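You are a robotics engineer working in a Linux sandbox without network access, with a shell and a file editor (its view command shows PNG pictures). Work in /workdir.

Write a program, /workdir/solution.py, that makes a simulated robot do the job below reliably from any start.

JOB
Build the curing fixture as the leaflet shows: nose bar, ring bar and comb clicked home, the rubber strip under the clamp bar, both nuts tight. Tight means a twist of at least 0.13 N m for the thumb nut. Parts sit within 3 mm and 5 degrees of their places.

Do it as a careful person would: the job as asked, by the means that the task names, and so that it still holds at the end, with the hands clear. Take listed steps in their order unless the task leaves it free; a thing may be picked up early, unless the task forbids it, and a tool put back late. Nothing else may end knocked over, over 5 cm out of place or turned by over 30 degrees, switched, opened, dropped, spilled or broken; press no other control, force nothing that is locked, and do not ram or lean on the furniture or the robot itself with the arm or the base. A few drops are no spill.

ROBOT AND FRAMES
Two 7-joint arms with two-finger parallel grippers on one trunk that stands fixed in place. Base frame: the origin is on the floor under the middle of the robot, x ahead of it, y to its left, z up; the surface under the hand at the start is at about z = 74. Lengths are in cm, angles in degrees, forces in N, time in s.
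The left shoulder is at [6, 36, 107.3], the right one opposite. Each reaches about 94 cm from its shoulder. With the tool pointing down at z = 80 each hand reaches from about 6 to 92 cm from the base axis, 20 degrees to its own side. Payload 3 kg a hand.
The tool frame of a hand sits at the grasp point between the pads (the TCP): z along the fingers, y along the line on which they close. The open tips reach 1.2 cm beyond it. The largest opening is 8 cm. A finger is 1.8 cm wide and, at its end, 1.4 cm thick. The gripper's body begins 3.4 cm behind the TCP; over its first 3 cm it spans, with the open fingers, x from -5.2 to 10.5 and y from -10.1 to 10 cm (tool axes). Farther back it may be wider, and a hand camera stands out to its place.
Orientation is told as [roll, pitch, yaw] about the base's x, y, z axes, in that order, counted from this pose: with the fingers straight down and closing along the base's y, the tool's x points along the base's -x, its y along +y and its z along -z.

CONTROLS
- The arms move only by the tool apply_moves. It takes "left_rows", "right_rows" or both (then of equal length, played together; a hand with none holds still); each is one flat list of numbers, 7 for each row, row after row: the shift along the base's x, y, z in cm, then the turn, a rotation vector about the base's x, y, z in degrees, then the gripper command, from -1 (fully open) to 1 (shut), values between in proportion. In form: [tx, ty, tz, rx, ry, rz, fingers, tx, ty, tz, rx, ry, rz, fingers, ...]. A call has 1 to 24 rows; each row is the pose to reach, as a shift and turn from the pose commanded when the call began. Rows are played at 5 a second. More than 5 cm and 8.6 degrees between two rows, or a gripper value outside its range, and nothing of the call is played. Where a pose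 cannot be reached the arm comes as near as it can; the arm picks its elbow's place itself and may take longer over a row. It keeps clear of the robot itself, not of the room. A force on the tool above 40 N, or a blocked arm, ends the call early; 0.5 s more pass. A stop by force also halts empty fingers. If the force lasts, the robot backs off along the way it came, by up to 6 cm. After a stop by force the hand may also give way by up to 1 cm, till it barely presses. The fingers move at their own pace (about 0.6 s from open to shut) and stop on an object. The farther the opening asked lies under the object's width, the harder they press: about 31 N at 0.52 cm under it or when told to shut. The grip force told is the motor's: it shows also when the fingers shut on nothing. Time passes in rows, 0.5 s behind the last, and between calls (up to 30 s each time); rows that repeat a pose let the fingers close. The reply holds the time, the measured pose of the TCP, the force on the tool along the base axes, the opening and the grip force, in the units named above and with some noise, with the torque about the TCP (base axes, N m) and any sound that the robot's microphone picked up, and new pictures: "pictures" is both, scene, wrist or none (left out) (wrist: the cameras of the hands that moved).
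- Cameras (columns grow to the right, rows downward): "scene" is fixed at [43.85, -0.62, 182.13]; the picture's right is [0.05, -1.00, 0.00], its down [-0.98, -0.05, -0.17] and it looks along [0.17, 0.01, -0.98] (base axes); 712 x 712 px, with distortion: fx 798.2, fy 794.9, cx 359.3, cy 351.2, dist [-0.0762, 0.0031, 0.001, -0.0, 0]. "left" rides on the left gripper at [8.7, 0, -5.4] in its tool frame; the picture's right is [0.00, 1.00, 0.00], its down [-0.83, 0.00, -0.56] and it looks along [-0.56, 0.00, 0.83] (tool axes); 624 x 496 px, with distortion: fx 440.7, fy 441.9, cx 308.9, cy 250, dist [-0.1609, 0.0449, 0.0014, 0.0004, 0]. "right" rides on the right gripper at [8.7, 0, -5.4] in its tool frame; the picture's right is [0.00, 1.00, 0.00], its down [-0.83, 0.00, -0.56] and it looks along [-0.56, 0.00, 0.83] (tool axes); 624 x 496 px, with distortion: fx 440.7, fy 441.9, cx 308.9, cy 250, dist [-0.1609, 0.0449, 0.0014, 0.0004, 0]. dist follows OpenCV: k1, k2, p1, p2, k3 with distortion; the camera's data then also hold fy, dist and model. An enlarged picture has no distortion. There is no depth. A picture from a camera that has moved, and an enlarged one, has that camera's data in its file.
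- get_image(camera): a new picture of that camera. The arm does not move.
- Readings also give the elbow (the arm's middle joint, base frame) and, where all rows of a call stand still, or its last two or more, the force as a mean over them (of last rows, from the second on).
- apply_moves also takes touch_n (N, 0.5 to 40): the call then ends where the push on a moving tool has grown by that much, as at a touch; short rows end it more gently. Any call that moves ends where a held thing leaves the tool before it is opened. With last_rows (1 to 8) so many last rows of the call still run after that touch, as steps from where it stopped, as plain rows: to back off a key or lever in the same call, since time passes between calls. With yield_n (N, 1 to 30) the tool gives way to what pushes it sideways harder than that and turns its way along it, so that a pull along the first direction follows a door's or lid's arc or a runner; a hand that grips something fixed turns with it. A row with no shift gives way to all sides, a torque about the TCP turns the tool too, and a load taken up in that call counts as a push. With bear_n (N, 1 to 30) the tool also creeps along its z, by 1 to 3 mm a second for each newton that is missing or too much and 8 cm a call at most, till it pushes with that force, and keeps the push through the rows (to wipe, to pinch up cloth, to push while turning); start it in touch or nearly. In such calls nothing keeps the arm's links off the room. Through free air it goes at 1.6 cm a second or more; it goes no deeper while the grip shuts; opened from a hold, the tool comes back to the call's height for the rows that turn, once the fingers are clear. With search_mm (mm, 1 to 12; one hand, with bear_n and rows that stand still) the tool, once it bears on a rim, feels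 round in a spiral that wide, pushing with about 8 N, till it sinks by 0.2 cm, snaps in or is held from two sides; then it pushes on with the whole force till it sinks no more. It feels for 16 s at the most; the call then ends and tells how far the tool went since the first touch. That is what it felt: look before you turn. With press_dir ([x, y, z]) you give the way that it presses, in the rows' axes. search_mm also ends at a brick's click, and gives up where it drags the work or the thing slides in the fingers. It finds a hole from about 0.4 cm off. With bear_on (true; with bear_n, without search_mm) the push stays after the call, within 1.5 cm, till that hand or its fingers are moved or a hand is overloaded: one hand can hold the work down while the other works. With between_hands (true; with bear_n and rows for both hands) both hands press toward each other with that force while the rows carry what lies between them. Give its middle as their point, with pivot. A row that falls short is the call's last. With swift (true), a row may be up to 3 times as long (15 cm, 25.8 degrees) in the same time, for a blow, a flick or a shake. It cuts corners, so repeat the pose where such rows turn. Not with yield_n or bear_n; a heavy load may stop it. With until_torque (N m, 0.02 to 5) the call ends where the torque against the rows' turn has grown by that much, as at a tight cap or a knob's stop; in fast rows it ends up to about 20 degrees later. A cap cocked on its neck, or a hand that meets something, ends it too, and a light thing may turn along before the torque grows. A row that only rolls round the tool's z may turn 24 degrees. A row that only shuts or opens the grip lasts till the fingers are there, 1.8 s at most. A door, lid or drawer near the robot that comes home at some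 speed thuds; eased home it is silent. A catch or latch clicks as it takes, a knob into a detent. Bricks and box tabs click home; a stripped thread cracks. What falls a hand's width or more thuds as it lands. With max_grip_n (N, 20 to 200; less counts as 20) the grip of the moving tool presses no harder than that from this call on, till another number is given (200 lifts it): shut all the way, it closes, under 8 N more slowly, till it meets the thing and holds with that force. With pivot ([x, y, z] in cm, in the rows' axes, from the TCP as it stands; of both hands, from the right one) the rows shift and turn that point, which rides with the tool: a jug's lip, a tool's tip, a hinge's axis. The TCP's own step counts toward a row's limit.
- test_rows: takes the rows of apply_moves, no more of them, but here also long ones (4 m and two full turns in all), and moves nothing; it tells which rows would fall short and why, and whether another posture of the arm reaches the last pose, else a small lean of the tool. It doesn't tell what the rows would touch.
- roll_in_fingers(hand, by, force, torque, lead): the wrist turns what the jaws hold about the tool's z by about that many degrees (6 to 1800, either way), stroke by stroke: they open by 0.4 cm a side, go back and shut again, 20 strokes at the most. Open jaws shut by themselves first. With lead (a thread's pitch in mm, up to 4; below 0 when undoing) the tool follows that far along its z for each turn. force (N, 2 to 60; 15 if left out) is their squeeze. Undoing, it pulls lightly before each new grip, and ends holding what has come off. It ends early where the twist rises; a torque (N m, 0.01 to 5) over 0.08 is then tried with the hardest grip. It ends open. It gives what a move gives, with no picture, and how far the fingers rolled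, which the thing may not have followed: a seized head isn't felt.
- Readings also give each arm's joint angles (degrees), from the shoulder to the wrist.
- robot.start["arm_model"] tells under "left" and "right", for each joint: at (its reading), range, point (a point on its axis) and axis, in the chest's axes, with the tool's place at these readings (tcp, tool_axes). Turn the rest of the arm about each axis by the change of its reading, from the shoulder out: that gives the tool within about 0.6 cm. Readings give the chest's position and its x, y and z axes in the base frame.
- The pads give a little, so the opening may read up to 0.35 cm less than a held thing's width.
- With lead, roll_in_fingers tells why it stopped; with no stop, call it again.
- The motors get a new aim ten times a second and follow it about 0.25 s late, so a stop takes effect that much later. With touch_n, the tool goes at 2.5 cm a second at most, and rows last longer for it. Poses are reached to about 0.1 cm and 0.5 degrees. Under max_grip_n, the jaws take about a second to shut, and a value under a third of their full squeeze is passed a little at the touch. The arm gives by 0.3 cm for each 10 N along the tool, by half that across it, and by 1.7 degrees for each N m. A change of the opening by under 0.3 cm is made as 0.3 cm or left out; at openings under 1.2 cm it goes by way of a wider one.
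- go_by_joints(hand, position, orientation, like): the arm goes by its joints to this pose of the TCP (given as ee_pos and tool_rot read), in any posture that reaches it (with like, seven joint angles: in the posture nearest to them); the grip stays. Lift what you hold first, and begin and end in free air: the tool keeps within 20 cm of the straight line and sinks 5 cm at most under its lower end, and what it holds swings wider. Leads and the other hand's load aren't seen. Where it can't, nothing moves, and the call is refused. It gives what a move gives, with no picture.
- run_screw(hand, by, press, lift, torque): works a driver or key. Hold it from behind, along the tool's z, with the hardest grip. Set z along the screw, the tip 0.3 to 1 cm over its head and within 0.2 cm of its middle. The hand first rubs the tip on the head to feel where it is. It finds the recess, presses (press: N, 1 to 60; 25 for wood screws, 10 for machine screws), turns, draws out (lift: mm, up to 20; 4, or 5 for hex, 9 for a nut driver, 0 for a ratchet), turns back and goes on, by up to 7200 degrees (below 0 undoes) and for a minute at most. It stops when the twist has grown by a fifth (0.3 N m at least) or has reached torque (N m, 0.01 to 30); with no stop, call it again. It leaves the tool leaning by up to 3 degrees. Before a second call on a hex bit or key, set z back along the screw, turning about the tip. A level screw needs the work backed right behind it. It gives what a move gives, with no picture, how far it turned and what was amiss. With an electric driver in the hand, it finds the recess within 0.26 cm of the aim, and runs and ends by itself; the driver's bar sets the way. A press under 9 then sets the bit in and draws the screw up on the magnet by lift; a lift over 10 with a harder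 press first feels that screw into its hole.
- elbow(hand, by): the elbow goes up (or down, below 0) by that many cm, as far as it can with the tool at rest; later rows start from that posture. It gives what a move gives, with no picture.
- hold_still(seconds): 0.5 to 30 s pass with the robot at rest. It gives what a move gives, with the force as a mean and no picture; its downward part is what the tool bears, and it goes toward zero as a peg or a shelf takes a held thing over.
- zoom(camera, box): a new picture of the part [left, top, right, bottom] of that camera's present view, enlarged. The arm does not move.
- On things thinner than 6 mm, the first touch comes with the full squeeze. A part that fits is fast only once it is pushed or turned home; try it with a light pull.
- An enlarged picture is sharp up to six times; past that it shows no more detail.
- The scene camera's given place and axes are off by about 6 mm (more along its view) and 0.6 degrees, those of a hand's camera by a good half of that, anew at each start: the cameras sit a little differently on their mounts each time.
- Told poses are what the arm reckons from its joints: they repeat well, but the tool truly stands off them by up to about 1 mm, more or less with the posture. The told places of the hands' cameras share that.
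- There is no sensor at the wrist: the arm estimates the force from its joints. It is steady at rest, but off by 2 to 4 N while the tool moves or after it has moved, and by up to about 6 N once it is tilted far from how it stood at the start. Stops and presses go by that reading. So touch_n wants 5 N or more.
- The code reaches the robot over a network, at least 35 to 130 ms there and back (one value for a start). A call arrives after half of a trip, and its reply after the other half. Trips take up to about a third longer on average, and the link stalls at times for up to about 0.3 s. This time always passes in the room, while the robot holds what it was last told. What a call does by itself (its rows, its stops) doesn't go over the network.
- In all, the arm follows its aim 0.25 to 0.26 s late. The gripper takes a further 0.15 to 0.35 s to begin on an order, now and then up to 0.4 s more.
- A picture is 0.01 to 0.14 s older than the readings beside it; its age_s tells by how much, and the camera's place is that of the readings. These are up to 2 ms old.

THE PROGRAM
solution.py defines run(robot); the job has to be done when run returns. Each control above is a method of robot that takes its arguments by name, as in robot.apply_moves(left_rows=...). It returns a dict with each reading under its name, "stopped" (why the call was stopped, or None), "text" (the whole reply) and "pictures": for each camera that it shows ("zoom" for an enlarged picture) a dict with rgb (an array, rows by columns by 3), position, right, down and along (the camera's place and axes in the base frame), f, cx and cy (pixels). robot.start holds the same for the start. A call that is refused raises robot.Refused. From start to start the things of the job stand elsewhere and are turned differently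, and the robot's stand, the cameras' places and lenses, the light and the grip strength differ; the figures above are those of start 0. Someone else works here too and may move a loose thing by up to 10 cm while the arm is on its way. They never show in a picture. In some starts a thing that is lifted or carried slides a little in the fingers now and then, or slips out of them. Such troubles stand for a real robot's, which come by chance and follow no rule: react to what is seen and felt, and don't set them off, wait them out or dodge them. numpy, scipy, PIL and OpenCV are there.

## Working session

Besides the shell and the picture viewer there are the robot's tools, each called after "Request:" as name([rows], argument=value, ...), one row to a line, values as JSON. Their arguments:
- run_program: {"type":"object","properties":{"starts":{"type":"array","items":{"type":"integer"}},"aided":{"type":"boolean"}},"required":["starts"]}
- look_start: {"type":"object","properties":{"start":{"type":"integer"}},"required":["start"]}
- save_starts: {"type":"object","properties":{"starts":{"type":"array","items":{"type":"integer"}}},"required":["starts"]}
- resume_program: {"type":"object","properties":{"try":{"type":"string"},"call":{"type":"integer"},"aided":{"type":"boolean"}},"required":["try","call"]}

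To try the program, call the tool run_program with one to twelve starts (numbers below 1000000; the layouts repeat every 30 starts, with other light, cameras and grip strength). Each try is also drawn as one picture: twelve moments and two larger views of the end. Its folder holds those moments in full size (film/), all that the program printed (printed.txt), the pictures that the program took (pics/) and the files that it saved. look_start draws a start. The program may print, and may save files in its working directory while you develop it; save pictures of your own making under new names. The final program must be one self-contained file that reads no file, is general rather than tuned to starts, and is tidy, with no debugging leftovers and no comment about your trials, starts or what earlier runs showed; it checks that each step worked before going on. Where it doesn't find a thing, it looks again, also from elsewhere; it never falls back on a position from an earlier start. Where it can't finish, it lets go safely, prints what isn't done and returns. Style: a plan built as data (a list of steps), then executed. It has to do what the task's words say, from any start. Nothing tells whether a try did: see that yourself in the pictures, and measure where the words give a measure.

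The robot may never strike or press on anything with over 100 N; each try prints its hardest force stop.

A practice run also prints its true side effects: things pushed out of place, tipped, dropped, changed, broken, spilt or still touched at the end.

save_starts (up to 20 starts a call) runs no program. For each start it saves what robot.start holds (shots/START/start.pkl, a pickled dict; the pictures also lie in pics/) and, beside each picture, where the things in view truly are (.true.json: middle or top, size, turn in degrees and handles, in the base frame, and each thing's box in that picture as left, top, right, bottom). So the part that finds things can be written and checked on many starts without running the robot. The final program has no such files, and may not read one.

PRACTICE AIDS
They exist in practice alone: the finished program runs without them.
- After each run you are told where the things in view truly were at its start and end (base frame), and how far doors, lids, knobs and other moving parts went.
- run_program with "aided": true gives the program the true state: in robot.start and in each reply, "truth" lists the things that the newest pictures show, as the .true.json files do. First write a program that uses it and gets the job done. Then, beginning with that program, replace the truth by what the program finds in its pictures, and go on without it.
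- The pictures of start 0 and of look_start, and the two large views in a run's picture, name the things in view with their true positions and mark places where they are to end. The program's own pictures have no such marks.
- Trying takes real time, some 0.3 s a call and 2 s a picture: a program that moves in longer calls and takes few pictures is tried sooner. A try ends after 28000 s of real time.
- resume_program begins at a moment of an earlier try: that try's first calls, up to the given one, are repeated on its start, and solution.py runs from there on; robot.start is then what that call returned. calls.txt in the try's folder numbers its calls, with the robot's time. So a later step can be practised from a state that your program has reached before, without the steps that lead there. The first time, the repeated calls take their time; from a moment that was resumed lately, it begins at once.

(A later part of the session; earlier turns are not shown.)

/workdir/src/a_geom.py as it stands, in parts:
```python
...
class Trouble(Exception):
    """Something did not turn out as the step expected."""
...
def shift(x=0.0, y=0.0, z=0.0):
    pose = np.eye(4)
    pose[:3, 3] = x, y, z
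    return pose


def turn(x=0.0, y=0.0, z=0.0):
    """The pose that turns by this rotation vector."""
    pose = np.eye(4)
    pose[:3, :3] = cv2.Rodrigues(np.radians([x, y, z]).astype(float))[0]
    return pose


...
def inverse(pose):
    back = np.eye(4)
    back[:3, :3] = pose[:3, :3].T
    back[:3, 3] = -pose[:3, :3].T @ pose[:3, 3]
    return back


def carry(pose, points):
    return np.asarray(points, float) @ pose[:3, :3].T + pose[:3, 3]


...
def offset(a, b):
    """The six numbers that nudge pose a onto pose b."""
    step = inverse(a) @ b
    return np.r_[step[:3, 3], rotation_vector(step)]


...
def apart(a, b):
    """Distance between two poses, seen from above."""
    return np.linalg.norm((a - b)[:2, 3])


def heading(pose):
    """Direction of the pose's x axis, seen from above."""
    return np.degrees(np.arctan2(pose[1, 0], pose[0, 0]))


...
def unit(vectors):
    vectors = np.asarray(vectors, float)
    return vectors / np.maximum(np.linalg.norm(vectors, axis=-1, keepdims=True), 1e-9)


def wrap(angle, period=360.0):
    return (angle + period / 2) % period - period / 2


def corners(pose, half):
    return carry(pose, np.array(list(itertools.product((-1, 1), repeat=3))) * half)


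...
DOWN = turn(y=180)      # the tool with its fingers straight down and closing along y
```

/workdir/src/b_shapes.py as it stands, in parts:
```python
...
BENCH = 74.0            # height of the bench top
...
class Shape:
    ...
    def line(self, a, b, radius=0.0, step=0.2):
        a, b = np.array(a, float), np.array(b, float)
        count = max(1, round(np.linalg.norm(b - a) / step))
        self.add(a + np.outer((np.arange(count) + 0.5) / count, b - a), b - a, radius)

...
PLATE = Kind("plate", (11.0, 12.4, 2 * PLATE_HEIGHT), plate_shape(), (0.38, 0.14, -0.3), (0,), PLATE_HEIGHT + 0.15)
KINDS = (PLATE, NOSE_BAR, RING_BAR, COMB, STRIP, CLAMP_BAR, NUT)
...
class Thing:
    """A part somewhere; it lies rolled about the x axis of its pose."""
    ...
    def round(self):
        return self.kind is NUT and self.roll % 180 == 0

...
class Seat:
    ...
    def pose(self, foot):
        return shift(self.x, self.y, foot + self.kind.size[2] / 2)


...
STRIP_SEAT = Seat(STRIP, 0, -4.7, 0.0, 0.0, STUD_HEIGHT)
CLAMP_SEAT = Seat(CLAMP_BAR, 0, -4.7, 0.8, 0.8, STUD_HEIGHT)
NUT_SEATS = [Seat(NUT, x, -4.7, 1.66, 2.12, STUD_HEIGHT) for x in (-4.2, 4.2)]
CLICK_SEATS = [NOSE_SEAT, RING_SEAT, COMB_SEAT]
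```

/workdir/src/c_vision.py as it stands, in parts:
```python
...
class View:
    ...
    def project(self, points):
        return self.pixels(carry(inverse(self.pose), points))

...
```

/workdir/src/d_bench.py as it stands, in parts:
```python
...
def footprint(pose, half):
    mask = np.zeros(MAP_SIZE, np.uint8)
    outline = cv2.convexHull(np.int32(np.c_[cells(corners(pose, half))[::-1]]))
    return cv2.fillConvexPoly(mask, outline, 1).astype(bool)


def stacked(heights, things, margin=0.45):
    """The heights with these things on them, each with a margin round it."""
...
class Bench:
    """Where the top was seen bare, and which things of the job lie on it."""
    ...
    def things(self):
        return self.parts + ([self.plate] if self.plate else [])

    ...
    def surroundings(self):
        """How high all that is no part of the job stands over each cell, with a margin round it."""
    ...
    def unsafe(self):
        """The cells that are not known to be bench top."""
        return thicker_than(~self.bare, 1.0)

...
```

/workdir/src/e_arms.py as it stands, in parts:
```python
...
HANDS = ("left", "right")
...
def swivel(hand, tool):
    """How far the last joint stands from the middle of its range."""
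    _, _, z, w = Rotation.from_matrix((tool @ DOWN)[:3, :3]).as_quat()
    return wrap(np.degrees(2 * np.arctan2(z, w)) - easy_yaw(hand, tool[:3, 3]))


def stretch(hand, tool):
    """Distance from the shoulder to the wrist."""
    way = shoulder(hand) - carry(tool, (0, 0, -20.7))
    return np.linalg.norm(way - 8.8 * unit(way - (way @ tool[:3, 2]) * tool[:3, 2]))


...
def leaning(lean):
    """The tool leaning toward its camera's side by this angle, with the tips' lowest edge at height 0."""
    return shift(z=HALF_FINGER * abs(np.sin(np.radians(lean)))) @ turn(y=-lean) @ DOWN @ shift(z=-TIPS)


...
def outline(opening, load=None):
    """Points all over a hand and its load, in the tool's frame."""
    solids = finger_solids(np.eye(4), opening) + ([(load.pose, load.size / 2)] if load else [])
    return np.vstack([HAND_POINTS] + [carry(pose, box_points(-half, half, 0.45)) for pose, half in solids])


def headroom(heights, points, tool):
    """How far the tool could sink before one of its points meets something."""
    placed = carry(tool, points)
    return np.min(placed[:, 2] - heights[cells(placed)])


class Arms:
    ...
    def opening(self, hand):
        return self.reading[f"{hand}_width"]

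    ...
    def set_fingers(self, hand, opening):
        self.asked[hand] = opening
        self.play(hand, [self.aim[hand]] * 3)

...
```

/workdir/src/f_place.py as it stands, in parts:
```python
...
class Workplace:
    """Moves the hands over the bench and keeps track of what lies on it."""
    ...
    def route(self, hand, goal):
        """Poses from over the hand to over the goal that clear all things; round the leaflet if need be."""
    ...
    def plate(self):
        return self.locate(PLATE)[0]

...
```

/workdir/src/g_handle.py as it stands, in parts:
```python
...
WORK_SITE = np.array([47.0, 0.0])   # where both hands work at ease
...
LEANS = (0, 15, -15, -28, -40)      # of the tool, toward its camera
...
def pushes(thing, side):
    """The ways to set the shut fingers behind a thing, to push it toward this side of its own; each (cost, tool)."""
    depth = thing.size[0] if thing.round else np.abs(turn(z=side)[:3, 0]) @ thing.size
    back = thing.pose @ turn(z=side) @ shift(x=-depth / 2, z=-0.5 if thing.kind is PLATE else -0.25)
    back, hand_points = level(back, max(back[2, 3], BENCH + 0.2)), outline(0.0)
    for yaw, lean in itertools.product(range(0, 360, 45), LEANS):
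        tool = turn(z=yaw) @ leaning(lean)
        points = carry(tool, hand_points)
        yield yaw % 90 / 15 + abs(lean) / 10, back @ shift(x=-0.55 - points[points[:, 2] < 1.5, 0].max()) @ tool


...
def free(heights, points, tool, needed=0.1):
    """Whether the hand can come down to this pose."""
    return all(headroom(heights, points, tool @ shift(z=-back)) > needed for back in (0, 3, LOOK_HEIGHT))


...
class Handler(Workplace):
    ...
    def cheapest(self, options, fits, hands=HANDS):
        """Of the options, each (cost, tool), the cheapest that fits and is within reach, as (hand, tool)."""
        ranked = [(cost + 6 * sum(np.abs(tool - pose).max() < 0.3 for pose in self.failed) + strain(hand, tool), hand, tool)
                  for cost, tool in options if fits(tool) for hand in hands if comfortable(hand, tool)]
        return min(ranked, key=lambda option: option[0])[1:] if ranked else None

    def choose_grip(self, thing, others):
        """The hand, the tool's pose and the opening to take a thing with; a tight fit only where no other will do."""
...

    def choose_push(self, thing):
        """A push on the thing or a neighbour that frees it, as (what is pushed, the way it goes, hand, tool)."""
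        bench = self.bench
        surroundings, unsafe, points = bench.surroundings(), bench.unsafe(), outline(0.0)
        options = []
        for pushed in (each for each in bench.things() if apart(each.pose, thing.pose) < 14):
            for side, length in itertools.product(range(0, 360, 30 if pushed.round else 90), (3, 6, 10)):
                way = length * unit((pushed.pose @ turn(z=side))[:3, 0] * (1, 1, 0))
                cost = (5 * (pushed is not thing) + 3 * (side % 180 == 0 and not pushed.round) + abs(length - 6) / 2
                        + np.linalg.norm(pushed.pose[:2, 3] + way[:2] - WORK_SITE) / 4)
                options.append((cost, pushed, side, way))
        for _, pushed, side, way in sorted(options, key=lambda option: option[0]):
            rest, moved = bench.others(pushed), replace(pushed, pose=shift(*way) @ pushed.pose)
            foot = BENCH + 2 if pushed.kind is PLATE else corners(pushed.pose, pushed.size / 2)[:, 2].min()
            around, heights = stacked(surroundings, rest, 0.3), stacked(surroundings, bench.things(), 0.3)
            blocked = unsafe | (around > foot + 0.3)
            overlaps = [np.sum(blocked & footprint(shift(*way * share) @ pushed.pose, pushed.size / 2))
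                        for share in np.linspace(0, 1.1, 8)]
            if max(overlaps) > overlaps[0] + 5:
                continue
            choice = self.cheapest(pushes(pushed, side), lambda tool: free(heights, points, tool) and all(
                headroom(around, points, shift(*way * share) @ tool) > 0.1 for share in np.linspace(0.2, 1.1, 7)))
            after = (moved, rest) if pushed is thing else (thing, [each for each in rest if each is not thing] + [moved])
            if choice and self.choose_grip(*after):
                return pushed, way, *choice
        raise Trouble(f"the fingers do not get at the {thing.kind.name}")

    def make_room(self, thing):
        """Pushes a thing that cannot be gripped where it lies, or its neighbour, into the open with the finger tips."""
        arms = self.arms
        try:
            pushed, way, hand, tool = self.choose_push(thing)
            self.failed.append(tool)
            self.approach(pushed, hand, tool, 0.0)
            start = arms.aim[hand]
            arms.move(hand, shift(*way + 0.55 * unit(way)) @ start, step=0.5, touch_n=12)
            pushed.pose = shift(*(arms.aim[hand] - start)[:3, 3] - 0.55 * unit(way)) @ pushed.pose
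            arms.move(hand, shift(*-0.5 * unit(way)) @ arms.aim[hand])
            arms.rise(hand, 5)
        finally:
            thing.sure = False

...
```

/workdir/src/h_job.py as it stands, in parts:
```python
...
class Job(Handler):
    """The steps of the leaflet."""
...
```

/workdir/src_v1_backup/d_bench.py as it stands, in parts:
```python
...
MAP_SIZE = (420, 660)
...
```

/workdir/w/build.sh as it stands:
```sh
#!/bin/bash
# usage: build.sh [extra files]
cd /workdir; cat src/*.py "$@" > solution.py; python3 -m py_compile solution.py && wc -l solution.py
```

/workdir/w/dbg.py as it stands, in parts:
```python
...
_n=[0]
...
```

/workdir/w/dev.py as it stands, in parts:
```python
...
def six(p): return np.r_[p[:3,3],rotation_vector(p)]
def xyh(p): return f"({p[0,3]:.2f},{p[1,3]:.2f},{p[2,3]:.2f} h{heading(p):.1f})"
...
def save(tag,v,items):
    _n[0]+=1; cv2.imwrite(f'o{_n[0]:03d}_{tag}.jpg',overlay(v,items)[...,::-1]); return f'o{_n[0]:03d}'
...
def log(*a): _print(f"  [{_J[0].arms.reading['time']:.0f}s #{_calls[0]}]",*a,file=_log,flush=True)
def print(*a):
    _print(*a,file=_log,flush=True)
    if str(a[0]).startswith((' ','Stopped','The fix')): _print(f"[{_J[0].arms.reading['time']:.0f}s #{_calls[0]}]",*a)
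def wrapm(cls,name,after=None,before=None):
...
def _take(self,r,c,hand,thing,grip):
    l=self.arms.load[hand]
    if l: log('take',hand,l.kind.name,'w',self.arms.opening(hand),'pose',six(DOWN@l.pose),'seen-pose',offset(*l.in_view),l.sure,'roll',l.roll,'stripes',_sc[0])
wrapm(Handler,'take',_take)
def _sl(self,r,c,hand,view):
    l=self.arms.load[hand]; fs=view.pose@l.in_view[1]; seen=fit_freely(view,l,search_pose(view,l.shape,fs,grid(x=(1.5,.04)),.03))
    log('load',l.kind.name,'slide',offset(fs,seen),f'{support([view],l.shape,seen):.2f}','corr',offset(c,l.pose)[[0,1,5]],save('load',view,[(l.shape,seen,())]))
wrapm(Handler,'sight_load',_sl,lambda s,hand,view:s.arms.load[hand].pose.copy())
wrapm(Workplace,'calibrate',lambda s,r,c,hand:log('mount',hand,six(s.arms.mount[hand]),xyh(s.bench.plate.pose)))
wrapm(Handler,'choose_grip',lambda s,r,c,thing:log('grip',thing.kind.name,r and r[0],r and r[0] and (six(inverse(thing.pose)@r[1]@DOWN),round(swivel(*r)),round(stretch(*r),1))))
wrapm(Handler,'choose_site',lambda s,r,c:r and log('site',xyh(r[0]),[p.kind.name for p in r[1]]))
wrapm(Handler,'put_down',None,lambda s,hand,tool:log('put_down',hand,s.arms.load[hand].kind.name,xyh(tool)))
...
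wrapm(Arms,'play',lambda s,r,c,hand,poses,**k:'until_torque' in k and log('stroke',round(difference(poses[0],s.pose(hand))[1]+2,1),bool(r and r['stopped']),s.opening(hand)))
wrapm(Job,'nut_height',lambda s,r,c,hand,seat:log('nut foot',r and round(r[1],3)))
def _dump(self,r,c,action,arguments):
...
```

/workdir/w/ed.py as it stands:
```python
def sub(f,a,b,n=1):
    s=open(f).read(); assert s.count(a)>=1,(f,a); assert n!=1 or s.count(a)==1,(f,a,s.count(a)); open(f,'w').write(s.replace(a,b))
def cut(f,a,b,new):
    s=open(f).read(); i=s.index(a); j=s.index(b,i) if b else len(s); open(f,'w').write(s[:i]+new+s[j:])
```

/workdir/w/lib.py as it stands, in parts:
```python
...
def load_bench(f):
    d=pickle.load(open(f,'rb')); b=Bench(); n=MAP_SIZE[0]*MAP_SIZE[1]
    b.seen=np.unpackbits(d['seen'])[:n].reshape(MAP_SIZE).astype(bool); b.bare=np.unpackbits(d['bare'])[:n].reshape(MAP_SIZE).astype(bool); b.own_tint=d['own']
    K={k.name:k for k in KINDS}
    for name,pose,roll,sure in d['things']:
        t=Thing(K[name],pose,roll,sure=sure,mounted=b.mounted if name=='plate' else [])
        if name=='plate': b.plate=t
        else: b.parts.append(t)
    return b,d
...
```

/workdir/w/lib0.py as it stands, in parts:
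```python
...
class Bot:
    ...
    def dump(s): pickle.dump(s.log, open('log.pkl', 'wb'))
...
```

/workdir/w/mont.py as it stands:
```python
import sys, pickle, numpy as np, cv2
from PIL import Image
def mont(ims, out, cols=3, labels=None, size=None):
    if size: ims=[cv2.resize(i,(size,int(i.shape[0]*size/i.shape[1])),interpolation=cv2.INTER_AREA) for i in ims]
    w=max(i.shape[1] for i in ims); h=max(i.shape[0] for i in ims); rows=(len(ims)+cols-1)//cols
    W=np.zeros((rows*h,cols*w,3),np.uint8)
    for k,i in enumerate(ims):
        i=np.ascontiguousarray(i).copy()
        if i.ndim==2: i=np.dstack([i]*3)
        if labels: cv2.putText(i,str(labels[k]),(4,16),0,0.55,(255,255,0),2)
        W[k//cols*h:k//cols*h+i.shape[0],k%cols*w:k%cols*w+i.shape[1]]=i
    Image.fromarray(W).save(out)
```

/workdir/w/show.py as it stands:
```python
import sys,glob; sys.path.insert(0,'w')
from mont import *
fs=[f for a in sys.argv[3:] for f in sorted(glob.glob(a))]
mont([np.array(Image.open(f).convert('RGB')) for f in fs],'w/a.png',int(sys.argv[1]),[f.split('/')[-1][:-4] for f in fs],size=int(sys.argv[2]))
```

```bash
cd /workdir; python3 - <<'E'
import sys; sys.path.insert(0,'w')
from ed import *
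f='src/g_handle.py'
sub(f,'''    for yaw, lean in itertools.product(range(0, 360, 45), LEANS):
        tool = turn(z=yaw) @ leaning(lean)
        points = carry(tool, hand_points)
        yield yaw % 90 / 15 + abs(lean) / 10, back''','''    for yaw, lean in itertools.product(range(0, 360, 15), (*LEANS, 25)):
        tool = turn(z=yaw) @ leaning(lean)
        points = carry(tool, hand_points)
        yield abs(wrap(yaw, 90)) / 12 + abs(lean) / 8, back''')
cut(f,'    def choose_push','    def make_room','''    def open_pushes(self, pushed):
        """The pushes on a thing that run into nothing, best first; each (the way it goes, hand, tool)."""
        bench, points = self.bench, outline(0.0)
        around = stacked(bench.surroundings(), bench.others(pushed), 0.3)
        heights = stacked(around, [pushed], 0.3)
        foot = BENCH + 2 if pushed.kind is PLATE else corners(pushed.pose, pushed.size / 2)[:, 2].min()
        blocked = bench.unsafe() | (around > foot + 0.3)
        options = []
        for side in range(0, 360, 30 if pushed.round else 90):
            starts = [start for start in pushes(pushed, side) if free(heights, points, start[1])]
            for slant, length in itertools.product((0,) if pushed.round else (0, -25, 25), (3, 6, 10)):
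                way = length * turn(z=heading(pushed.pose @ turn(z=side)) + slant)[:3, 0]
                cost = (3 * (side % 180 == 0 and not pushed.round) + abs(slant) / 10 + abs(length - 6) / 2
                        + np.linalg.norm(pushed.pose[:2, 3] + way[:2] - WORK_SITE) / 4)
                options.append((cost, way, starts))
        for _, way, starts in sorted(options, key=lambda option: option[0]):
            path = [shift(*way * share) for share in np.linspace(0, 1.1, 8)]
            overlaps = [np.sum(blocked & footprint(step @ pushed.pose, pushed.size / 2)) for step in path]
            if max(overlaps) < overlaps[0] + 5:
                if choice := self.cheapest(starts, lambda tool: all(headroom(around, points, step @ tool) > 0.1 for step in path)):
                    yield way, *choice

    def choose_push(self, thing):
        """A push on the thing or a neighbour after which it can be gripped, as (what is pushed, way, hand, tool)."""
        near = sorted(self.bench.things(), key=lambda each: apart(each.pose, thing.pose))
        for pushed in (each for each in near if apart(each.pose, thing.pose) < 14):
            for way, hand, tool in self.open_pushes(pushed):
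                moved = replace(pushed, pose=shift(*way) @ pushed.pose)
                others = [moved if each is pushed else each for each in self.bench.others(thing)]
                if self.choose_grip(moved if pushed is thing else thing, others):
                    return pushed, way, hand, tool
        raise Trouble(f"the fingers do not get at the {thing.kind.name}")

''')
E
cd w; OMP_NUM_THREADS=1 python3 maps.py 021_start7 022_start20 022_start8 027_start14 027_start5 028_start24 028_start26
```

```text
021_start7 site [ 42. -12.] [] ['ring bar:PUSH ring bar [-6.  1.] side90 l lean0'] 2.4s
022_start20 site [49.6 12.8] [] ['thumb nut:l lean15 al-0.0', 'comb:PUSH comb [-3.  2.] side90 r lean15'] 2.0s
022_start8 site [49.6  0. ] [] ['clamp bar:PUSH clamp bar [-3.  1.] side90 l lean-40'] 2.1s
027_start14 site [44.8 11.8] [] ['clamp bar:PUSH clamp bar [-6. -1.] side90 l lean0'] 2.3s
027_start5 site [49.8  1.2] [] ['comb:r lean0 al-1.5', 'nose bar:PUSH nose bar [-3. -1.] side90 r lean15'] 2.1s
028_start24 site [44.   1.4] [] ['rubber strip:PUSH rubber strip [-6.  0.] side90 l lean0'] 2.3s
028_start26 site [57.8  0.4] [] ['ring bar:PUSH ring bar [-5. -3.] side90 l lean-40'] 2.0s
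```

```bash
cd /workdir; python3 - <<'E'
import sys; sys.path.insert(0,'w')
from ed import *
f='w/dev.py'
sub(f,"'seen-pose',offset(*l.in_view),","'seen-pose',l.in_view and offset(*l.in_view),")
cut(f,'def _sl(','wrapm(Workplace,\'calibrate\'','''def _sl(self,r,c,hand,view):
    l=self.arms.load[hand]; p=self.arms.pose(hand)@l.pose
    log('load',l.kind.name,l.sure,'corr',offset(c,l.pose),save('load',view,[(l.shape,p,())]))
wrapm(Handler,'sight_load',_sl,lambda s,hand,view:s.arms.load[hand].pose.copy())
''')
cut(f,"wrapm(Handler,'choose_grip'","wrapm(Handler,'choose_site'",'''wrapm(Handler,'approach',None,lambda s,thing,hand,tool,op:log('approach',thing.kind.name,'FALLEN'*thing.fallen,hand,six(inverse(thing.pose)@tool@DOWN),'open',round(op,2),round(swivel(hand,tool)),round(stretch(hand,tool),1)))
wrapm(Handler,'choose_push',lambda s,r,c,thing:print(' push',thing.kind.name,r and (r[0].kind.name,r[1][:2],r[2])))
wrapm(Workplace,'look_over',None,lambda s,x,y:log('look_over',round(x),round(y)))
_fv=fit_votes; _last=[None]
def fit_votes(*a):
    _last[0]=_fv(*a); return _last[0]
def _tr(self,r,c,views,kind,x,y):
    t=_last[0]; ims=[]
    for v in views:
        im=v.rgb.copy(); u=v.project(corners(t.pose,t.size/2))
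        for i,j in itertools.combinations(range(8),2):
            if i^j in(1,2,4): cv2.line(im,tuple(np.int32(u[i])),tuple(np.int32(u[j])),(255,255,0),1,cv2.LINE_AA)
        m=np.int32(np.clip(u.mean(0),200,v.size-200)); ims.append(cv2.resize(im[max(0,m[1]-200):m[1]+200,max(0,m[0]-200):m[0]+200],(400,400)))
    _n[0]+=1; cv2.imwrite(f't{_n[0]:03d}.jpg',np.hstack(ims)[...,::-1])
    pickle.dump(dict(views=[dict(v.__dict__,_smooth={}) for v in views],kind=kind.name,x=x,y=y,bench=c),open(f't{_n[0]:03d}.pkl','wb'))
    print(' trace',kind.name,f'{t.score:.2f}',t.roll,xyh(t.pose),'tilt',t.pose[2,:2],f't{_n[0]:03d}')
SEATS=[*CLICK_SEATS,STRIP_SEAT,CLAMP_SEAT,*NUT_SEATS]
def _pack(b): return dict(seen=np.packbits(b.seen),bare=np.packbits(b.bare),own=b.own_tint,things=[(t.kind.name,t.pose,t.roll,t.sure) for t in b.things()],mounted=[SEATS.index(s) for s in b.mounted])
wrapm(Bench,'trace',_tr,lambda s,*a:_pack(s))
''')
cut(f,"wrapm(Job,'nut_height'","PLAN=[","""_sup=support; _sups=[]
def support(*a,**k):
    r=_sup(*a,**k); _sups.append(round(float(r),2)); return r
wrapm(Job,'sight_seat',lambda s,r,c,hand,seat:log('seat',seat.kind.name,'foot',r and r[1] and round(r[1],3),_sups[-2:]))
def _dump(self,r,c,action,arguments):
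    a=self.arms
    pickle.dump(dict(_pack(self.bench),mount=a.mount,asked=a.asked,latched=a.latched,calls=_calls[0],aim=a.aim,site=self.site,pics={h:dict(a.robot.start['pictures'][h],rgb=np.zeros((496,624,1),bool)) for h in HANDS}),open(f'state{_calls[0]:04d}.pkl','wb'))
    log('step ended',r or '')
wrapm(Job,'carry_out',_dump)
""")
sub('w/lib.py',"    for name,pose,roll,sure in d['things']:","    b.mounted+=[[*CLICK_SEATS,STRIP_SEAT,CLAMP_SEAT,*NUT_SEATS][k] for k in d.get('mounted',[])]\n    for name,pose,roll,sure in d['things']:")
sub('w/lib.py',"d=pickle.load(open(f,'rb')); b=Bench()","d=pickle.load(open(f,'rb')) if isinstance(f,str) else f; b=Bench()")
E
cat > w/chaos.py <<'E'

# ---- development only: lets loads fall on purpose
_rng=[None]; _drops={}; _travel=Workplace.travel
def _chaos(self,hand,goal,alone=True):
    a=self.arms; l=a.load[hand]
    if _rng[0] is None: _rng[0]=np.random.default_rng(int(a.robot.start['left_ee_pos'][0]*100)+SEED)
    R=_rng[0]
    if l and l.kind is not PLATE and self.bench.plate and apart(goal,self.bench.plate.pose)<9 and goal[2,3]<86 and _drops.get(l.kind,0)<l.kind.count and R.random()<CHANCE:
        _drops[l.kind]=_drops.get(l.kind,0)+1
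        poses=self.route(hand,goal); back=R.choice([0,0,1,2,4,6])*R.uniform(.7,1.3)
        way=unit((poses[0]-goal)[:3,3]*[1,1,0])
        g=goal if back==0 else shift(*way*back)@poses[-1]
        _travel(self,hand,g,alone); print(' CHAOS drops',l.kind.name,'back',round(back,1),xyh(inverse(self.bench.plate.pose)@g))
        a.load[hand]=None; a.set_fingers(hand,a.opening(hand)+0.6); a.load[hand]=l; a.set_fingers(hand,0)
    _travel(self,hand,goal,alone)
Workplace.travel=_chaos
SEED,CHANCE=0,1.0
E
cat > w/resume_t.py <<'E'

# ---- development only: resume
_J0=Job.__init__
def _resume(self,robot):
    _J0(self,robot); d=pickle.load(open(STATE,'rb')); b,a=self.bench,self.arms; n=MAP_SIZE[0]*MAP_SIZE[1]
    b.seen=np.unpackbits(d['seen'])[:n].reshape(MAP_SIZE).astype(bool); b.bare=np.unpackbits(d['bare'])[:n].reshape(MAP_SIZE).astype(bool); b.own_tint=d['own']
    b.mounted+=[SEATS[k] for k in d['mounted']]; K={k.name:k for k in KINDS}
    for name,pose,roll,sure in d['things']:
        t=Thing(K[name],pose,roll,sure=sure,mounted=b.mounted if name=='plate' else [])
        if name=='plate': b.plate=t
        else: b.parts.append(t)
    a.mount,a.asked,a.latched,a.aim,self.site=d['mount'],d['asked'],d['latched'],d['aim'],d['site']; _calls[0]=d['calls']
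    robot.start['pictures']=d['pics']
Job.__init__=_resume
E
w/build.sh w/dev.py
```

```text
1933 solution.py
```

Request:
run_program(starts=[33,50,41,38])

```text
start 33: the program ran to its end; ended at 1360 s after 768 calls; force stops 0; side effects: none; picture: runs/029_start33/film.png
truly, at the start (base frame, cm): fixture plate middle [65.6, -0.8, 76.6], turned 103.0 degrees; rubber strip middle [43.9, 7.8, 74.4], turned 62.0 degrees; clamp bar middle [63.3, 16.4, 74.4], turned 81.0 degrees; slotted nose bar middle [55.0, -29.3, 74.4], turned -75.0 degrees; brass ring bar middle [50.6, -2.4, 74.4], turned 13.0 degrees; cord comb middle [41.9, -10.0, 74.5], turned 134.0 degrees; thumb nut middle [56.0, -15.6, 74.7], turned 85.0 degrees; thumb nut middle [59.5, -10.4, 74.7], turned 15.0 degrees; blue connector middle [64.0, 38.0, 77.2], turned -90.0 degrees; beige connector middle [64.0, 41.2, 77.2], turned -90.0 degrees; blue connector middle [64.0, 44.4, 77.2], turned -90.0 degrees; teal connector middle [64.0, 47.6, 77.2], turned -90.0 degrees; connector rack middle [64.0, 46.0, 74.8], turned -90.0 degrees; beige connector middle [64.0, 50.8, 77.2], turned -90.0 degrees
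truly, at the end (base frame, cm): fixture plate middle [45.1, 11.1, 76.6], turned 179.0 degrees; rubber strip middle [45.2, 15.9, 77.1], turned 179.0 degrees; clamp bar middle [45.2, 15.9, 77.9], turned 179.0 degrees; slotted nose bar middle [45.0, 6.3, 77.2], turned -1.0 degrees; brass ring bar middle [45.1, 9.5, 77.2], turned 179.0 degrees; cord comb middle [45.1, 12.5, 77.7], turned 179.0 degrees; thumb nut middle [40.9, 15.9, 79.0], turned -15.0 degrees; thumb nut middle [49.3, 15.8, 79.0], turned -98.0 degrees; blue connector middle [64.0, 38.0, 77.2], turned -90.0 degrees; beige connector middle [64.0, 41.2, 77.2], turned -90.0 degrees; blue connector middle [64.0, 44.4, 77.2], turned -90.0 degrees; teal connector middle [64.0, 47.6, 77.2], turned -90.0 degrees; connector rack middle [64.0, 46.0, 74.8], turned -90.0 degrees; holder knob middle [73.5, 50.0, 75.4], turned -90.0 degrees
[1076s #553]   the thumb nut does not get tight
[1247s #693]   the thumb nut does not get tight
[1360s #768] The fixture is built.

start 50: the program ran to its end; ended at 231 s after 112 calls; force stops 0; side effects: none; picture: runs/029_start50/film.png
truly, at the start (base frame, cm): fixture plate middle [63.1, -3.1, 76.6], turned -70.0 degrees; rubber strip middle [68.2, -19.6, 74.4], turned 45.0 degrees; clamp bar middle [72.5, 14.3, 74.4], turned 54.0 degrees; slotted nose bar middle [78.9, -18.6, 74.4], turned -134.0 degrees; brass ring bar middle [50.8, 0.1, 74.4], turned -102.0 degrees; cord comb middle [80.7, -5.9, 74.5], turned 59.0 degrees; thumb nut middle [74.5, 0.5, 74.7], turned -154.0 degrees; thumb nut middle [80.4, 4.3, 74.7], turned -85.0 degrees; blue connector middle [74.0, 38.0, 77.2], turned -90.0 degrees; beige connector middle [74.0, 41.2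, 77.2], turned -90.0 degrees; blue connector middle [74.0, 44.4, 77.2], turned -90.0 degrees
truly, at the end (base frame, cm): fixture plate middle [58.4, -12.0, 76.6], turned 180.0 degrees; rubber strip middle [68.2, -19.6, 74.4], turned 45.0 degrees; clamp bar middle [72.5, 14.3, 74.4], turned 54.0 degrees; slotted nose bar middle [78.9, -18.6, 74.4], turned -134.0 degrees; brass ring bar middle [50.8, 0.1, 74.4], turned -102.0 degrees; cord comb middle [80.7, -5.9, 74.5], turned 59.0 degrees; thumb nut middle [74.5, 0.5, 74.7], turned -154.0 degrees; thumb nut middle [80.4, 4.3, 74.7], turned -85.0 degrees; blue connector middle [74.0, 38.0, 77.2], turned -90.0 degrees; beige connector middle [74.0, 41.2, 77.2], turned -90.0 degrees; blue connector middle [74.0, 44.4, 77.2], turned -90.0 degrees; teal connector middle [74.0, 47.6, 77.2], turned -90.0 degrees; beige connector middle [74.0, 50.8, 77.2], turned -90.0 degrees; connector rack middle [74.0, 46.0, 74.8], turned -90.0 degrees; holder knob middle [83.5, 50.0, 75.4], turned -90.0 degrees
[70s #48]   the left hand does not get where it was sent
[91s #57]   the left hand does not get where it was sent
[114s #66]   the left hand does not get where it was sent
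[136s #75]   the left hand does not get where it was sent
[159s #84]   the left hand does not get where it was sent
[182s #93]   the left hand does not get where it was sent
[204s #102]   the left hand does not get where it was sent
[227s #111]   the left hand does not get where it was sent
[231s #112] Stopped: the left hand does not get where it was sent. Not done: check the left camera against the plate; check the right camera against the plate; lay the nose bar on its pins; click the nose bar home; lay the ring bar on its pins; click the ring bar home; stand the comb in its pocket; click the comb home; lay the rubber strip over the studs; lay the clamp bar on the strip; set the first nut on its stud; run the first nut down; set the second nut on its stud; run the second nut down; tighten the first nut; tighten the second nut; try the first nut again; make sure that all catches still hold; take the hands clear

start 41: the program ran to its end; ended at 861 s after 430 calls; force stops 0; side effects: none; picture: runs/029_start41/film.png
truly, at the start (base frame, cm): fixture plate middle [49.2, -18.4, 76.6], turned -99.0 degrees; rubber strip middle [61.7, 4.6, 74.4], turned -3.0 degrees; clamp bar middle [63.4, -9.2, 74.4], turned 62.0 degrees; slotted nose bar middle [68.7, -36.3, 74.4], turned -124.0 degrees; brass ring bar middle [54.6, 10.9, 74.4], turned 137.0 degrees; cord comb middle [50.4, -44.0, 74.5], turned 53.0 degrees; thumb nut middle [62.8, -19.8, 74.7], turned -175.0 degrees; thumb nut middle [73.8, -20.7, 74.7], turned 62.0 degrees; blue connector middle [64.0, 28.0, 77.2], turned -90.0 degrees; beige connector middle [64.0, 31.2, 77.2], turned -90.0 degrees; blue connector middle [64.0, 34.4, 77.2], turned -90.0 degrees; teal connector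 middle [64.0, 37.6, 77.2], turned -90.0 degrees; connector rack middle [64.0, 36.0, 74.8], turned -90.0 degrees; beige connector middle [64.0, 40.8, 77.2], turned -90.0 degrees; holder knob middle [73.5, 40.0, 75.4], turned -90.0 degrees; teal connector middle [64.0, 44.0, 77.2], turned -90.0 degrees
truly, at the end (base frame, cm): fixture plate middle [43.2, -1.3, 76.6], turned -180.0 degrees; rubber strip middle [61.7, 4.6, 74.4], turned -3.0 degrees; clamp bar middle [63.4, -9.2, 74.4], turned 62.0 degrees; slotted nose bar middle [43.3, -6.1, 77.2], turned -180.0 degrees; brass ring bar middle [43.3, -2.9, 77.2], turned -180.0 degrees; cord comb middle [43.3, 0.1, 77.8], turned -180.0 degrees; thumb nut middle [62.8, -19.8, 74.7], turned -175.0 degrees; thumb nut middle [73.8, -20.7, 74.7], turned 62.0 degrees; teal connector middle [64.0, 37.6, 77.2], turned -90.0 degrees; blue connector middle [64.0, 34.4, 77.2], turned -90.0 degrees; beige connector middle [64.0, 31.2, 77.2], turned -90.0 degrees; blue connector middle [64.0, 28.0, 77.2], turned -90.0 degrees; connector rack middle [64.0, 36.0, 74.8], turned -90.0 degrees; holder knob middle [73.5, 40.0, 75.4], turned -90.0 degrees; leaflet middle [90.1, -21.1, 87.3], turned -85.0 degrees; leaflet middle [91.3, 56.0, 87.3], turned -90.0 degrees
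[296s #198]   the comb does not go in
[340s #220]   the comb does not go in
[421s #259]  trace comb -0.02 0 (31.84,-9.85,78.20 h106.2) tilt [-0.85  0.13] t033
[444s #266]  trace comb 0.09 0 (31.66,8.86,78.09 h69.8) tilt [0.86 0.19] t034
[519s #308]  trace comb -0.38 0 (75.42,-10.02,78.19 h78.9) tilt [-0.85 -0.08] t035
[542s #316]  trace comb 1.00 0 (81.17,-22.17,77.08 h90.9) tilt [-0.56 -0.2 ] t036
[542s #316]  push comb None
[542s #316]   the fingers do not get at the comb
[579s #328]  trace comb 1.00 0 (82.98,-20.00,76.41 h101.6) tilt [ 0.35 -0.54] t037
[579s #328]  push comb None
[579s #328]   the fingers do not get at the comb
[618s #340]  trace comb 1.00 90 (82.46,-19.58,76.67 h81.4) tilt [-0.45  0.55] t038
[618s #340]  push comb None
[618s #340]   the fingers do not get at the comb
[653s #352]  trace comb 1.00 90 (83.93,-21.10,75.10 h80.1) tilt [-0.05 -0.45] t039
[653s #352]  push comb None
[653s #352]   the fingers do not get at the comb
[694s #365]  trace comb 0.09 0 (31.82,8.89,78.15 h61.3) tilt [0.86 0.1 ] t040
[768s #409]  trace comb -0.38 0 (75.45,-10.13,78.22 h79.2) tilt [-0.85 -0.14] t041
[792s #417]  trace comb 1.00 0 (82.32,-23.03,75.44 h95.2) tilt [-0.13  0.31] t042
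[792s #417]  push comb None
[792s #417]   the fingers do not get at the comb
[836s #429]  trace comb 1.00 0 (84.44,-23.91,75.40 h54.1) tilt [ 0.11 -0.19] t043
[836s #429]  push comb None
[836s #429]   the fingers do not get at the comb
[861s #430] Stopped: the fingers do not get at the comb. Not done: stand the comb in its pocket; click the comb home; lay the rubber strip over the studs; lay the clamp bar on the strip; set the first nut on its stud; run the first nut down; set the second nut on its stud; run the second nut down; tighten the first nut; tighten the second nut; try the first nut again; make sure that all catches still hold; take the hands clear

start 38: the program ran to its end; ended at 751 s after 411 calls; force stops 0; side effects: none; picture: runs/029_start38/film.png
truly, at the start (base frame, cm): fixture plate middle [58.8, -1.9, 76.6], turned 156.0 degrees; rubber strip middle [59.9, 17.7, 74.4], turned -51.0 degrees; clamp bar middle [81.8, 5.3, 74.4], turned 79.0 degrees; slotted nose bar middle [75.0, -4.2, 74.4], turned 167.0 degrees; brass ring bar middle [76.9, 20.5, 74.4], turned -23.0 degrees; cord comb middle [76.7, -16.8, 74.5], turned 3.0 degrees; thumb nut middle [75.7, 5.0, 74.7], turned -9.0 degrees; thumb nut middle [70.2, 11.5, 74.7], turned -52.0 degrees; blue connector middle [74.0, 43.0, 77.2], turned -90.0 degrees; beige connector middle [74.0, 46.2, 77.2], turned -90.0 degrees
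truly, at the end (base frame, cm): fixture plate middle [49.7, 0.0, 76.6], turned -180.0 degrees; rubber strip middle [59.9, 17.7, 74.4], turned -51.0 degrees; clamp bar middle [81.8, 5.3, 74.4], turned 79.0 degrees; slotted nose bar middle [49.8, -4.8, 77.2], turned -180.0 degrees; brass ring bar middle [49.8, -1.6, 77.2], turned 0.0 degrees; cord comb middle [49.7, 1.4, 77.8], turned 1.0 degrees; thumb nut middle [75.7, 5.0, 74.7], turned -9.0 degrees; thumb nut middle [70.2, 11.5, 74.7], turned -52.0 degrees; blue connector middle [74.0, 43.0, 77.2], turned -90.0 degrees; beige connector middle [74.0, 46.2, 77.2], turned -90.0 degrees; blue connector middle [74.0, 49.4, 77.2], turned -90.0 degrees; teal connector middle [74.0, 52.6, 77.2], turned -90.0 degrees; connector rack middle [74.0, 51.0, 74.8], turned -90.0 degrees; beige connector middle [74.0, 55.8, 77.2], turned -90.0 degrees; teal connector middle [74.0, 59.0, 77.2], turned -90.0 degrees; holder knob middle [83.5, 55.0, 75.4], turned -90.0 degrees
[153s #108]   the left hand shut to 0.0 cm on a part of 1.2 cm
[325s #223]  trace comb 0.64 0 (39.67,5.32,74.78 h89.8) tilt [0.   0.04] t026
[344s #231]   the comb slipped out of the left hand
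[387s #249]  trace comb 0.75 0 (39.36,11.75,74.86 h90.0) tilt [ 0.   -0.27] t027
[405s #256]   the left hand shut to 0.0 cm on a part of 1.5 cm
[438s #272]  trace comb 0.79 0 (39.23,20.33,74.91 h90.2) tilt [-0.   -0.31] t028
[455s #279]   the left hand shut to 0.0 cm on a part of 1.6 cm
[496s #298]  trace comb 0.84 0 (39.33,28.78,75.10 h90.1) tilt [ 0.01 -0.33] t029
[517s #305]   the left hand shut to 0.0 cm on a part of 1.6 cm
[551s #320]  trace comb 0.86 0 (39.40,37.33,75.13 h90.0) tilt [ 0.02 -0.36] t030
[569s #328]   the left hand shut to 0.0 cm on a part of 1.7 cm
[610s #349]  trace comb 0.77 0 (39.29,39.13,75.09 h89.9) tilt [ 0.01 -0.33] t031
[628s #355]   the left hand shut to 0.0 cm on a part of 1.6 cm
[670s #375]  trace comb 0.75 0 (39.26,41.15,74.90 h89.9) tilt [ 0.   -0.46] t032
[687s #381]   the left hand shut to 0.0 cm on a part of 1.8 cm
[727s #401]  trace comb 0.72 0 (39.33,43.54,74.91 h89.7) tilt [-0.   -0.32] t033
[746s #409]   the left hand shut to 0.0 cm on a part of 1.6 cm
[751s #411] Stopped: the left hand shut to 0.0 cm on a part of 1.6 cm. Not done: stand the comb in its pocket; click the comb home; lay the rubber strip over the studs; lay the clamp bar on the strip; set the first nut on its stud; run the first nut down; set the second nut on its stud; run the second nut down; tighten the first nut; tighten the second nut; try the first nut again; make sure that all catches still hold; take the hands clear
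```

```bash
cd /workdir/runs; sed -n '/stand the comb/,/trace comb/p' 029_start41/log.txt | cut -c1-210 | grep -v look_over | head -70
```

```text
stand the comb in its pocket
  [224s #152] approach comb  right [ 0.   0.   0.9  0.  -0.   0. ] open 3.2 18 37.9
  [228s #154] sight comb 90 0.87 (50.44,-43.93,74.55 h52.7) moved [-0.16 -0.26 -0.35] o017
  [236s #160] take right comb w 1.71 pose [ 0.    0.04 -0.85 -0.    0.   -0.17] seen-pose [ 0.    0.    0.   -0.05 -0.18 -0.02] True roll 90 stripes 0.005
  [239s #163] load comb True corr [-0.02 -0.04 -0.03  0.03 -0.07 -0.01] o018
  [260s #177] take right comb w 1.01 pose [ 0.06 -0.01 -1.13  0.   -0.    0.21] seen-pose [ 0.09 -0.   -0.04 -0.05 -0.68  0.04] True roll 0 stripes 0.087
  [275s #184] load comb True corr [-0.55  0.   -0.23 -0.12 -0.73 -0.53] o019
  [275s #184] sight plate 0 0.96 (43.57,-0.07,76.70 h178.9) moved [-0.03  0.05  0.3 ] o020
  [278s #188] load comb True corr [ 0.01  0.01 -0.01  0.01 -0.13  0.41] o021
  [278s #188] sight plate 0 0.95 (43.58,-0.07,76.70 h179.0) moved [-0.02  0.01  0.1 ] o022
  [280s #191] lower right (43.10,1.36,79.16 h-1.1) mouth 0.42
  [282s #192] apply_moves right {'bear_n': 10} pos [43.13, 1.38, 79.54] F [-3.1, -3.2, 9.6] w 1.01   
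  [284s #193] apply_moves right {'bear_n': 10} pos [43.14, 1.38, 79.54] F [-3.1, -3.3, 9.6] w 1.01   
  [289s #194] apply_moves right {'bear_n': 10, 'search_mm': 3} pos [43.06, 0.89, 79.56] F [-0.1, 0.4, 0.6] w 1.01   stopped in row 3 (right hand): it sank and bears again, or is held from two sides; the com
  [291s #195] apply_moves right {'bear_n': 10} pos [43.07, 0.9, 79.56] F [-2.8, -2.5, 9.6] w 1.01   
  [292s #196] apply_moves right {'bear_n': 10} pos [43.08, 0.9, 79.56] F [-3.0, -2.4, 9.8] w 1.01   
  [294s #197] apply_moves right {'bear_n': 10} pos [43.09, 0.91, 79.56] F [-2.9, -2.2, 9.6] w 1.01   
  [296s #198] apply_moves right {'bear_n': 10} pos [43.1, 0.92, 79.56] F [-2.9, -2.4, 9.5] w 1.01   
  [296s #198] lowered to [ 0.01  0.44 -0.4   0.77  0.05  1.09]
  the comb does not go in
  [308s #204] note plate 0 0.93 (43.44,-0.42,76.70 h177.9) True
  [321s #209] load comb True corr [-0.11 -0.01 -0.19 -0.09  0.74 -0.01] o023
  [321s #209] sight plate 0 0.96 (43.58,-0.44,76.70 h178.0) moved [-0.14  0.02  0.06] o024
  [323s #212] load comb True corr [ 0.16  0.01 -0.12  0.   -0.62 -0.14] o025
  [323s #212] sight plate 0 0.95 (43.55,-0.46,76.70 h177.9) moved [ 0.01  0.03 -0.04] o026
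  [324s #213] lower right (43.15,0.98,79.47 h-2.0) mouth 0.42
  [326s #214] apply_moves right {'bear_n': 10} pos [43.17, 0.98, 79.82] F [-4.3, -4.1, 9.8] w 0.98   
  [328s #215] apply_moves right {'bear_n': 10} pos [43.18, 0.99, 79.82] F [-3.8, -3.9, 9.7] w 0.98   
  [333s #216] apply_moves right {'bear_n': 10, 'search_mm': 3} pos [43.03, 0.62, 79.81] F [-0.8, -1.4, 0.2] w 0.98   stopped in row 3 (right hand): it sank and bears again, or is held from two sides; the com
  [334s #217] apply_moves right {'bear_n': 10} pos [43.03, 0.64, 79.8] F [-2.7, -3.7, 9.6] w 0.98   
  [336s #218] apply_moves right {'bear_n': 10} pos [43.04, 0.65, 79.8] F [-2.5, -3.4, 9.4] w 0.98   
  [338s #219] apply_moves right {'bear_n': 10} pos [43.05, 0.67, 79.79] F [-2.4, -3.4, 9.6] w 0.98   
  [340s #220] apply_moves right {'bear_n': 10} pos [43.08, 0.69, 79.77] F [-2.2, -3.4, 9.6] w 0.98   
  [340s #220] lowered to [-0.05  0.29 -0.3   0.48  0.36  0.28]
  the comb does not go in
  [351s #226] note plate 0 0.92 (43.29,-0.70,76.70 h177.6) True
  [364s #231] load comb True corr [0.91 0.01 0.18 0.08 0.8  0.25] o027
  [364s #231] sight plate 0 0.96 (43.41,-0.71,76.70 h177.7) moved [-0.12  0.01  0.05] o028
  [367s #235] load comb True corr [-0.87 -0.01 -0.11 -0.05 -0.46 -0.04] o029
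  [367s #235] sight plate 0 0.56 (43.77,-0.88,76.70 h-179.3) moved [-0.38  0.15  2.97] o030
  [370s #238] lower right (43.40,0.54,79.39 h0.5) mouth 0.42
  [372s #239] apply_moves right {'bear_n': 10} pos [43.35, 0.53, 79.77] F [-1.7, -3.0, 9.9] w 0.98   
  [374s #240] apply_moves right {'bear_n': 10} pos [43.36, 0.53, 79.77] F [-1.6, -2.9, 9.9] w 0.98   
  [382s #241] apply_moves right {'bear_n': 10, 'search_mm': 3} pos [43.16, 0.08, 79.54] F [-2.9, 0.1, 0.0] w 0.98   stopped in row 3 (right hand): it sank and bears again, or is held from two sides; the com
  [382s #241] lowered to [-0.24  0.46 -0.15  0.06  1.39  0.12]
  [383s #243] note comb 0 0.00 (43.61,0.07,77.96 h-179.5) False
  [392s #247] sight plate 0 0.95 (43.26,-1.21,76.70 h-179.6) moved [ 0.56  0.33 -0.24] o031
  [392s #247] seat comb foot None [0.81, 0.93]
  [395s #249] sight plate 0 0.89 (43.26,-1.24,76.70 h-179.6) moved [ 0.02  0.02 -0.03] o032
  [395s #249] seat comb foot None [0.56, 0.78]
 trace comb -0.02 0 (31.84,-9.85,78.20 h106.2) tilt [-0.85  0.13] t033
Stopped: the fingers do not get at the comb. Not done: stand the comb in its pocket; click the comb home; lay the rubber strip over the studs; lay the clamp bar on the strip; set the first nut on its stud; run 
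```

```bash
cd /workdir/runs; sed -n '/stand the comb/,/slipped/p' 029_start38/log.txt | cut -c1-200 | grep -v look_over | head -34; grep -h " seat " 029*/log.txt | cut -c1-80 | tr '\n' ';'
```

```text
stand the comb in its pocket
  [228s #165] approach comb  right [ 0.   0.   0.9 -0.  -0.   0. ] open 3.2 -57 65.2
  [232s #167] sight comb 90 0.77 (77.29,-16.62,74.55 h2.4) moved [0.62 1.08 0.13] o018
  [240s #174] take right comb w 1.71 pose [ 0.01  0.09 -0.91  0.   -0.   -0.2 ] seen-pose [-0.03 -0.    0.03  0.   -0.1   0.01] True roll 90 stripes 0.008
  [244s #177] load comb True corr [-0.43  0.04 -0.   -0.13 -0.03  0.05] o019
  [266s #191] take right comb w 1.01 pose [ 0.02  0.05 -1.13 -0.   -0.   -0.83] seen-pose [-0.11  0.01  0.07  0.    0.64  0.  ] True roll 0 stripes 0.118
  [283s #198] load comb True corr [-0.11 -0.05  0.01  0.04 -0.17 -0.19] o020
  [283s #198] sight plate 0 0.98 (49.70,0.08,76.70 h-180.0) moved [ 0.01  0.04 -0.09] o021
  [286s #202] load comb True corr [-0.01  0.01  0.01  0.02 -0.06  0.38] o022
  [286s #202] sight plate 0 0.98 (49.71,0.09,76.70 h-180.0) moved [-0.01 -0.01 -0.07] o023
  [288s #205] lower right (49.80,1.49,78.92 h-179.2) mouth 0.42
  [290s #206] apply_moves right {'bear_n': 10} pos [49.82, 1.49, 79.06] F [-3.4, -3.9, 9.9] w 1.01   
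  [290s #206] lowered to [-0.02 -0.   -0.14  0.21 -0.54 -0.15]
  [293s #208] note comb 0 0.00 (49.71,1.49,77.97 h0.3) False
  [296s #211] sight plate 0 0.97 (49.75,0.09,76.70 h-180.0) moved [-0.06  0.01 -0.06] o024
  [296s #211] seat comb foot None [0.71, 0.89]
  [299s #213] sight plate 0 0.90 (49.73,0.09,76.70 h-180.0) moved [-0.01  0.   -0.04] o025
  [299s #213] seat comb foot None [0.62, 0.81]
  [325s #223] note comb 0 0.64 (39.67,5.32,74.78 h89.8) True
 trace comb 0.64 0 (39.67,5.32,74.78 h89.8) tilt [0.   0.04] t026
  [325s #223] approach comb FALLEN left [  0.     0.05   1.3    0.21   3.3  179.97] open 2.57 -3 38.2
  [343s #230] take left comb w 0.0 pose [  -0.      0.     -1.38   -0.21   -3.3  -179.97] seen-pose () False roll 0 stripes 0.15
  the comb slipped out of the left hand
Stopped: the left hand shut to 0.0 cm on a part of 1.6 cm. Not done: stand the comb in its pocket; click the comb home; lay the rubber strip over the studs; lay the clamp bar on the strip; set the fir
  [169s #110] seat nose bar foot 0.162 [1.0, 1.0];  [225s #153] seat ring bar foot 0.141 [0.99, 0.99];  [307s #209] seat comb foot None [0.72, 0.86];  [314s #212] seat comb foot 0.24 [0.71, 0.8];  [362s #248] seat rubber strip foot 0.058 [0.94, 0.91];  [398s #274] seat clamp bar foot 0.841 [0.93, 0.93];  [430s #302] seat thumb nut foot 2.101 [0.95, 0.95];  [432s #304] seat thumb nut foot 2.111 [0.95, 0.95];  [505s #312] seat thumb nut foot 1.894 [0.94, 0.94];  [603s #344] seat thumb nut foot 2.107 [0.97, 0.97];  [604s #346] seat thumb nut foot 2.115 [0.98, 0.98];  [680s #356] seat thumb nut foot 1.877 [0.97, 0.97];  [128s #89] seat nose bar foot 0.278 [1.0, 1.0];  [212s #154] seat ring bar foot 0.176 [0.91, 0.91];  [296s #211] seat comb foot None [0.71, 0.89];  [299s #213] seat comb foot None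 [0.62, 0.81];  [149s #90] seat nose bar foot 0.251 [0.98, 0.98];  [207s #141] seat ring bar foot 0.156 [0.88, 0.88];  [392s #247] seat comb foot None [0.81, 0.93];  [395s #249] seat comb foot None [0.56, 0.78];
```

```bash
cd /workdir; python3 w/show.py 3 624 runs/029_start41/o019* runs/029_start41/o027* runs/029_start41/o029* runs/029_start38/o018* runs/029_start38/o019* runs/029_start38/o024*
```

```text
(no output)
```

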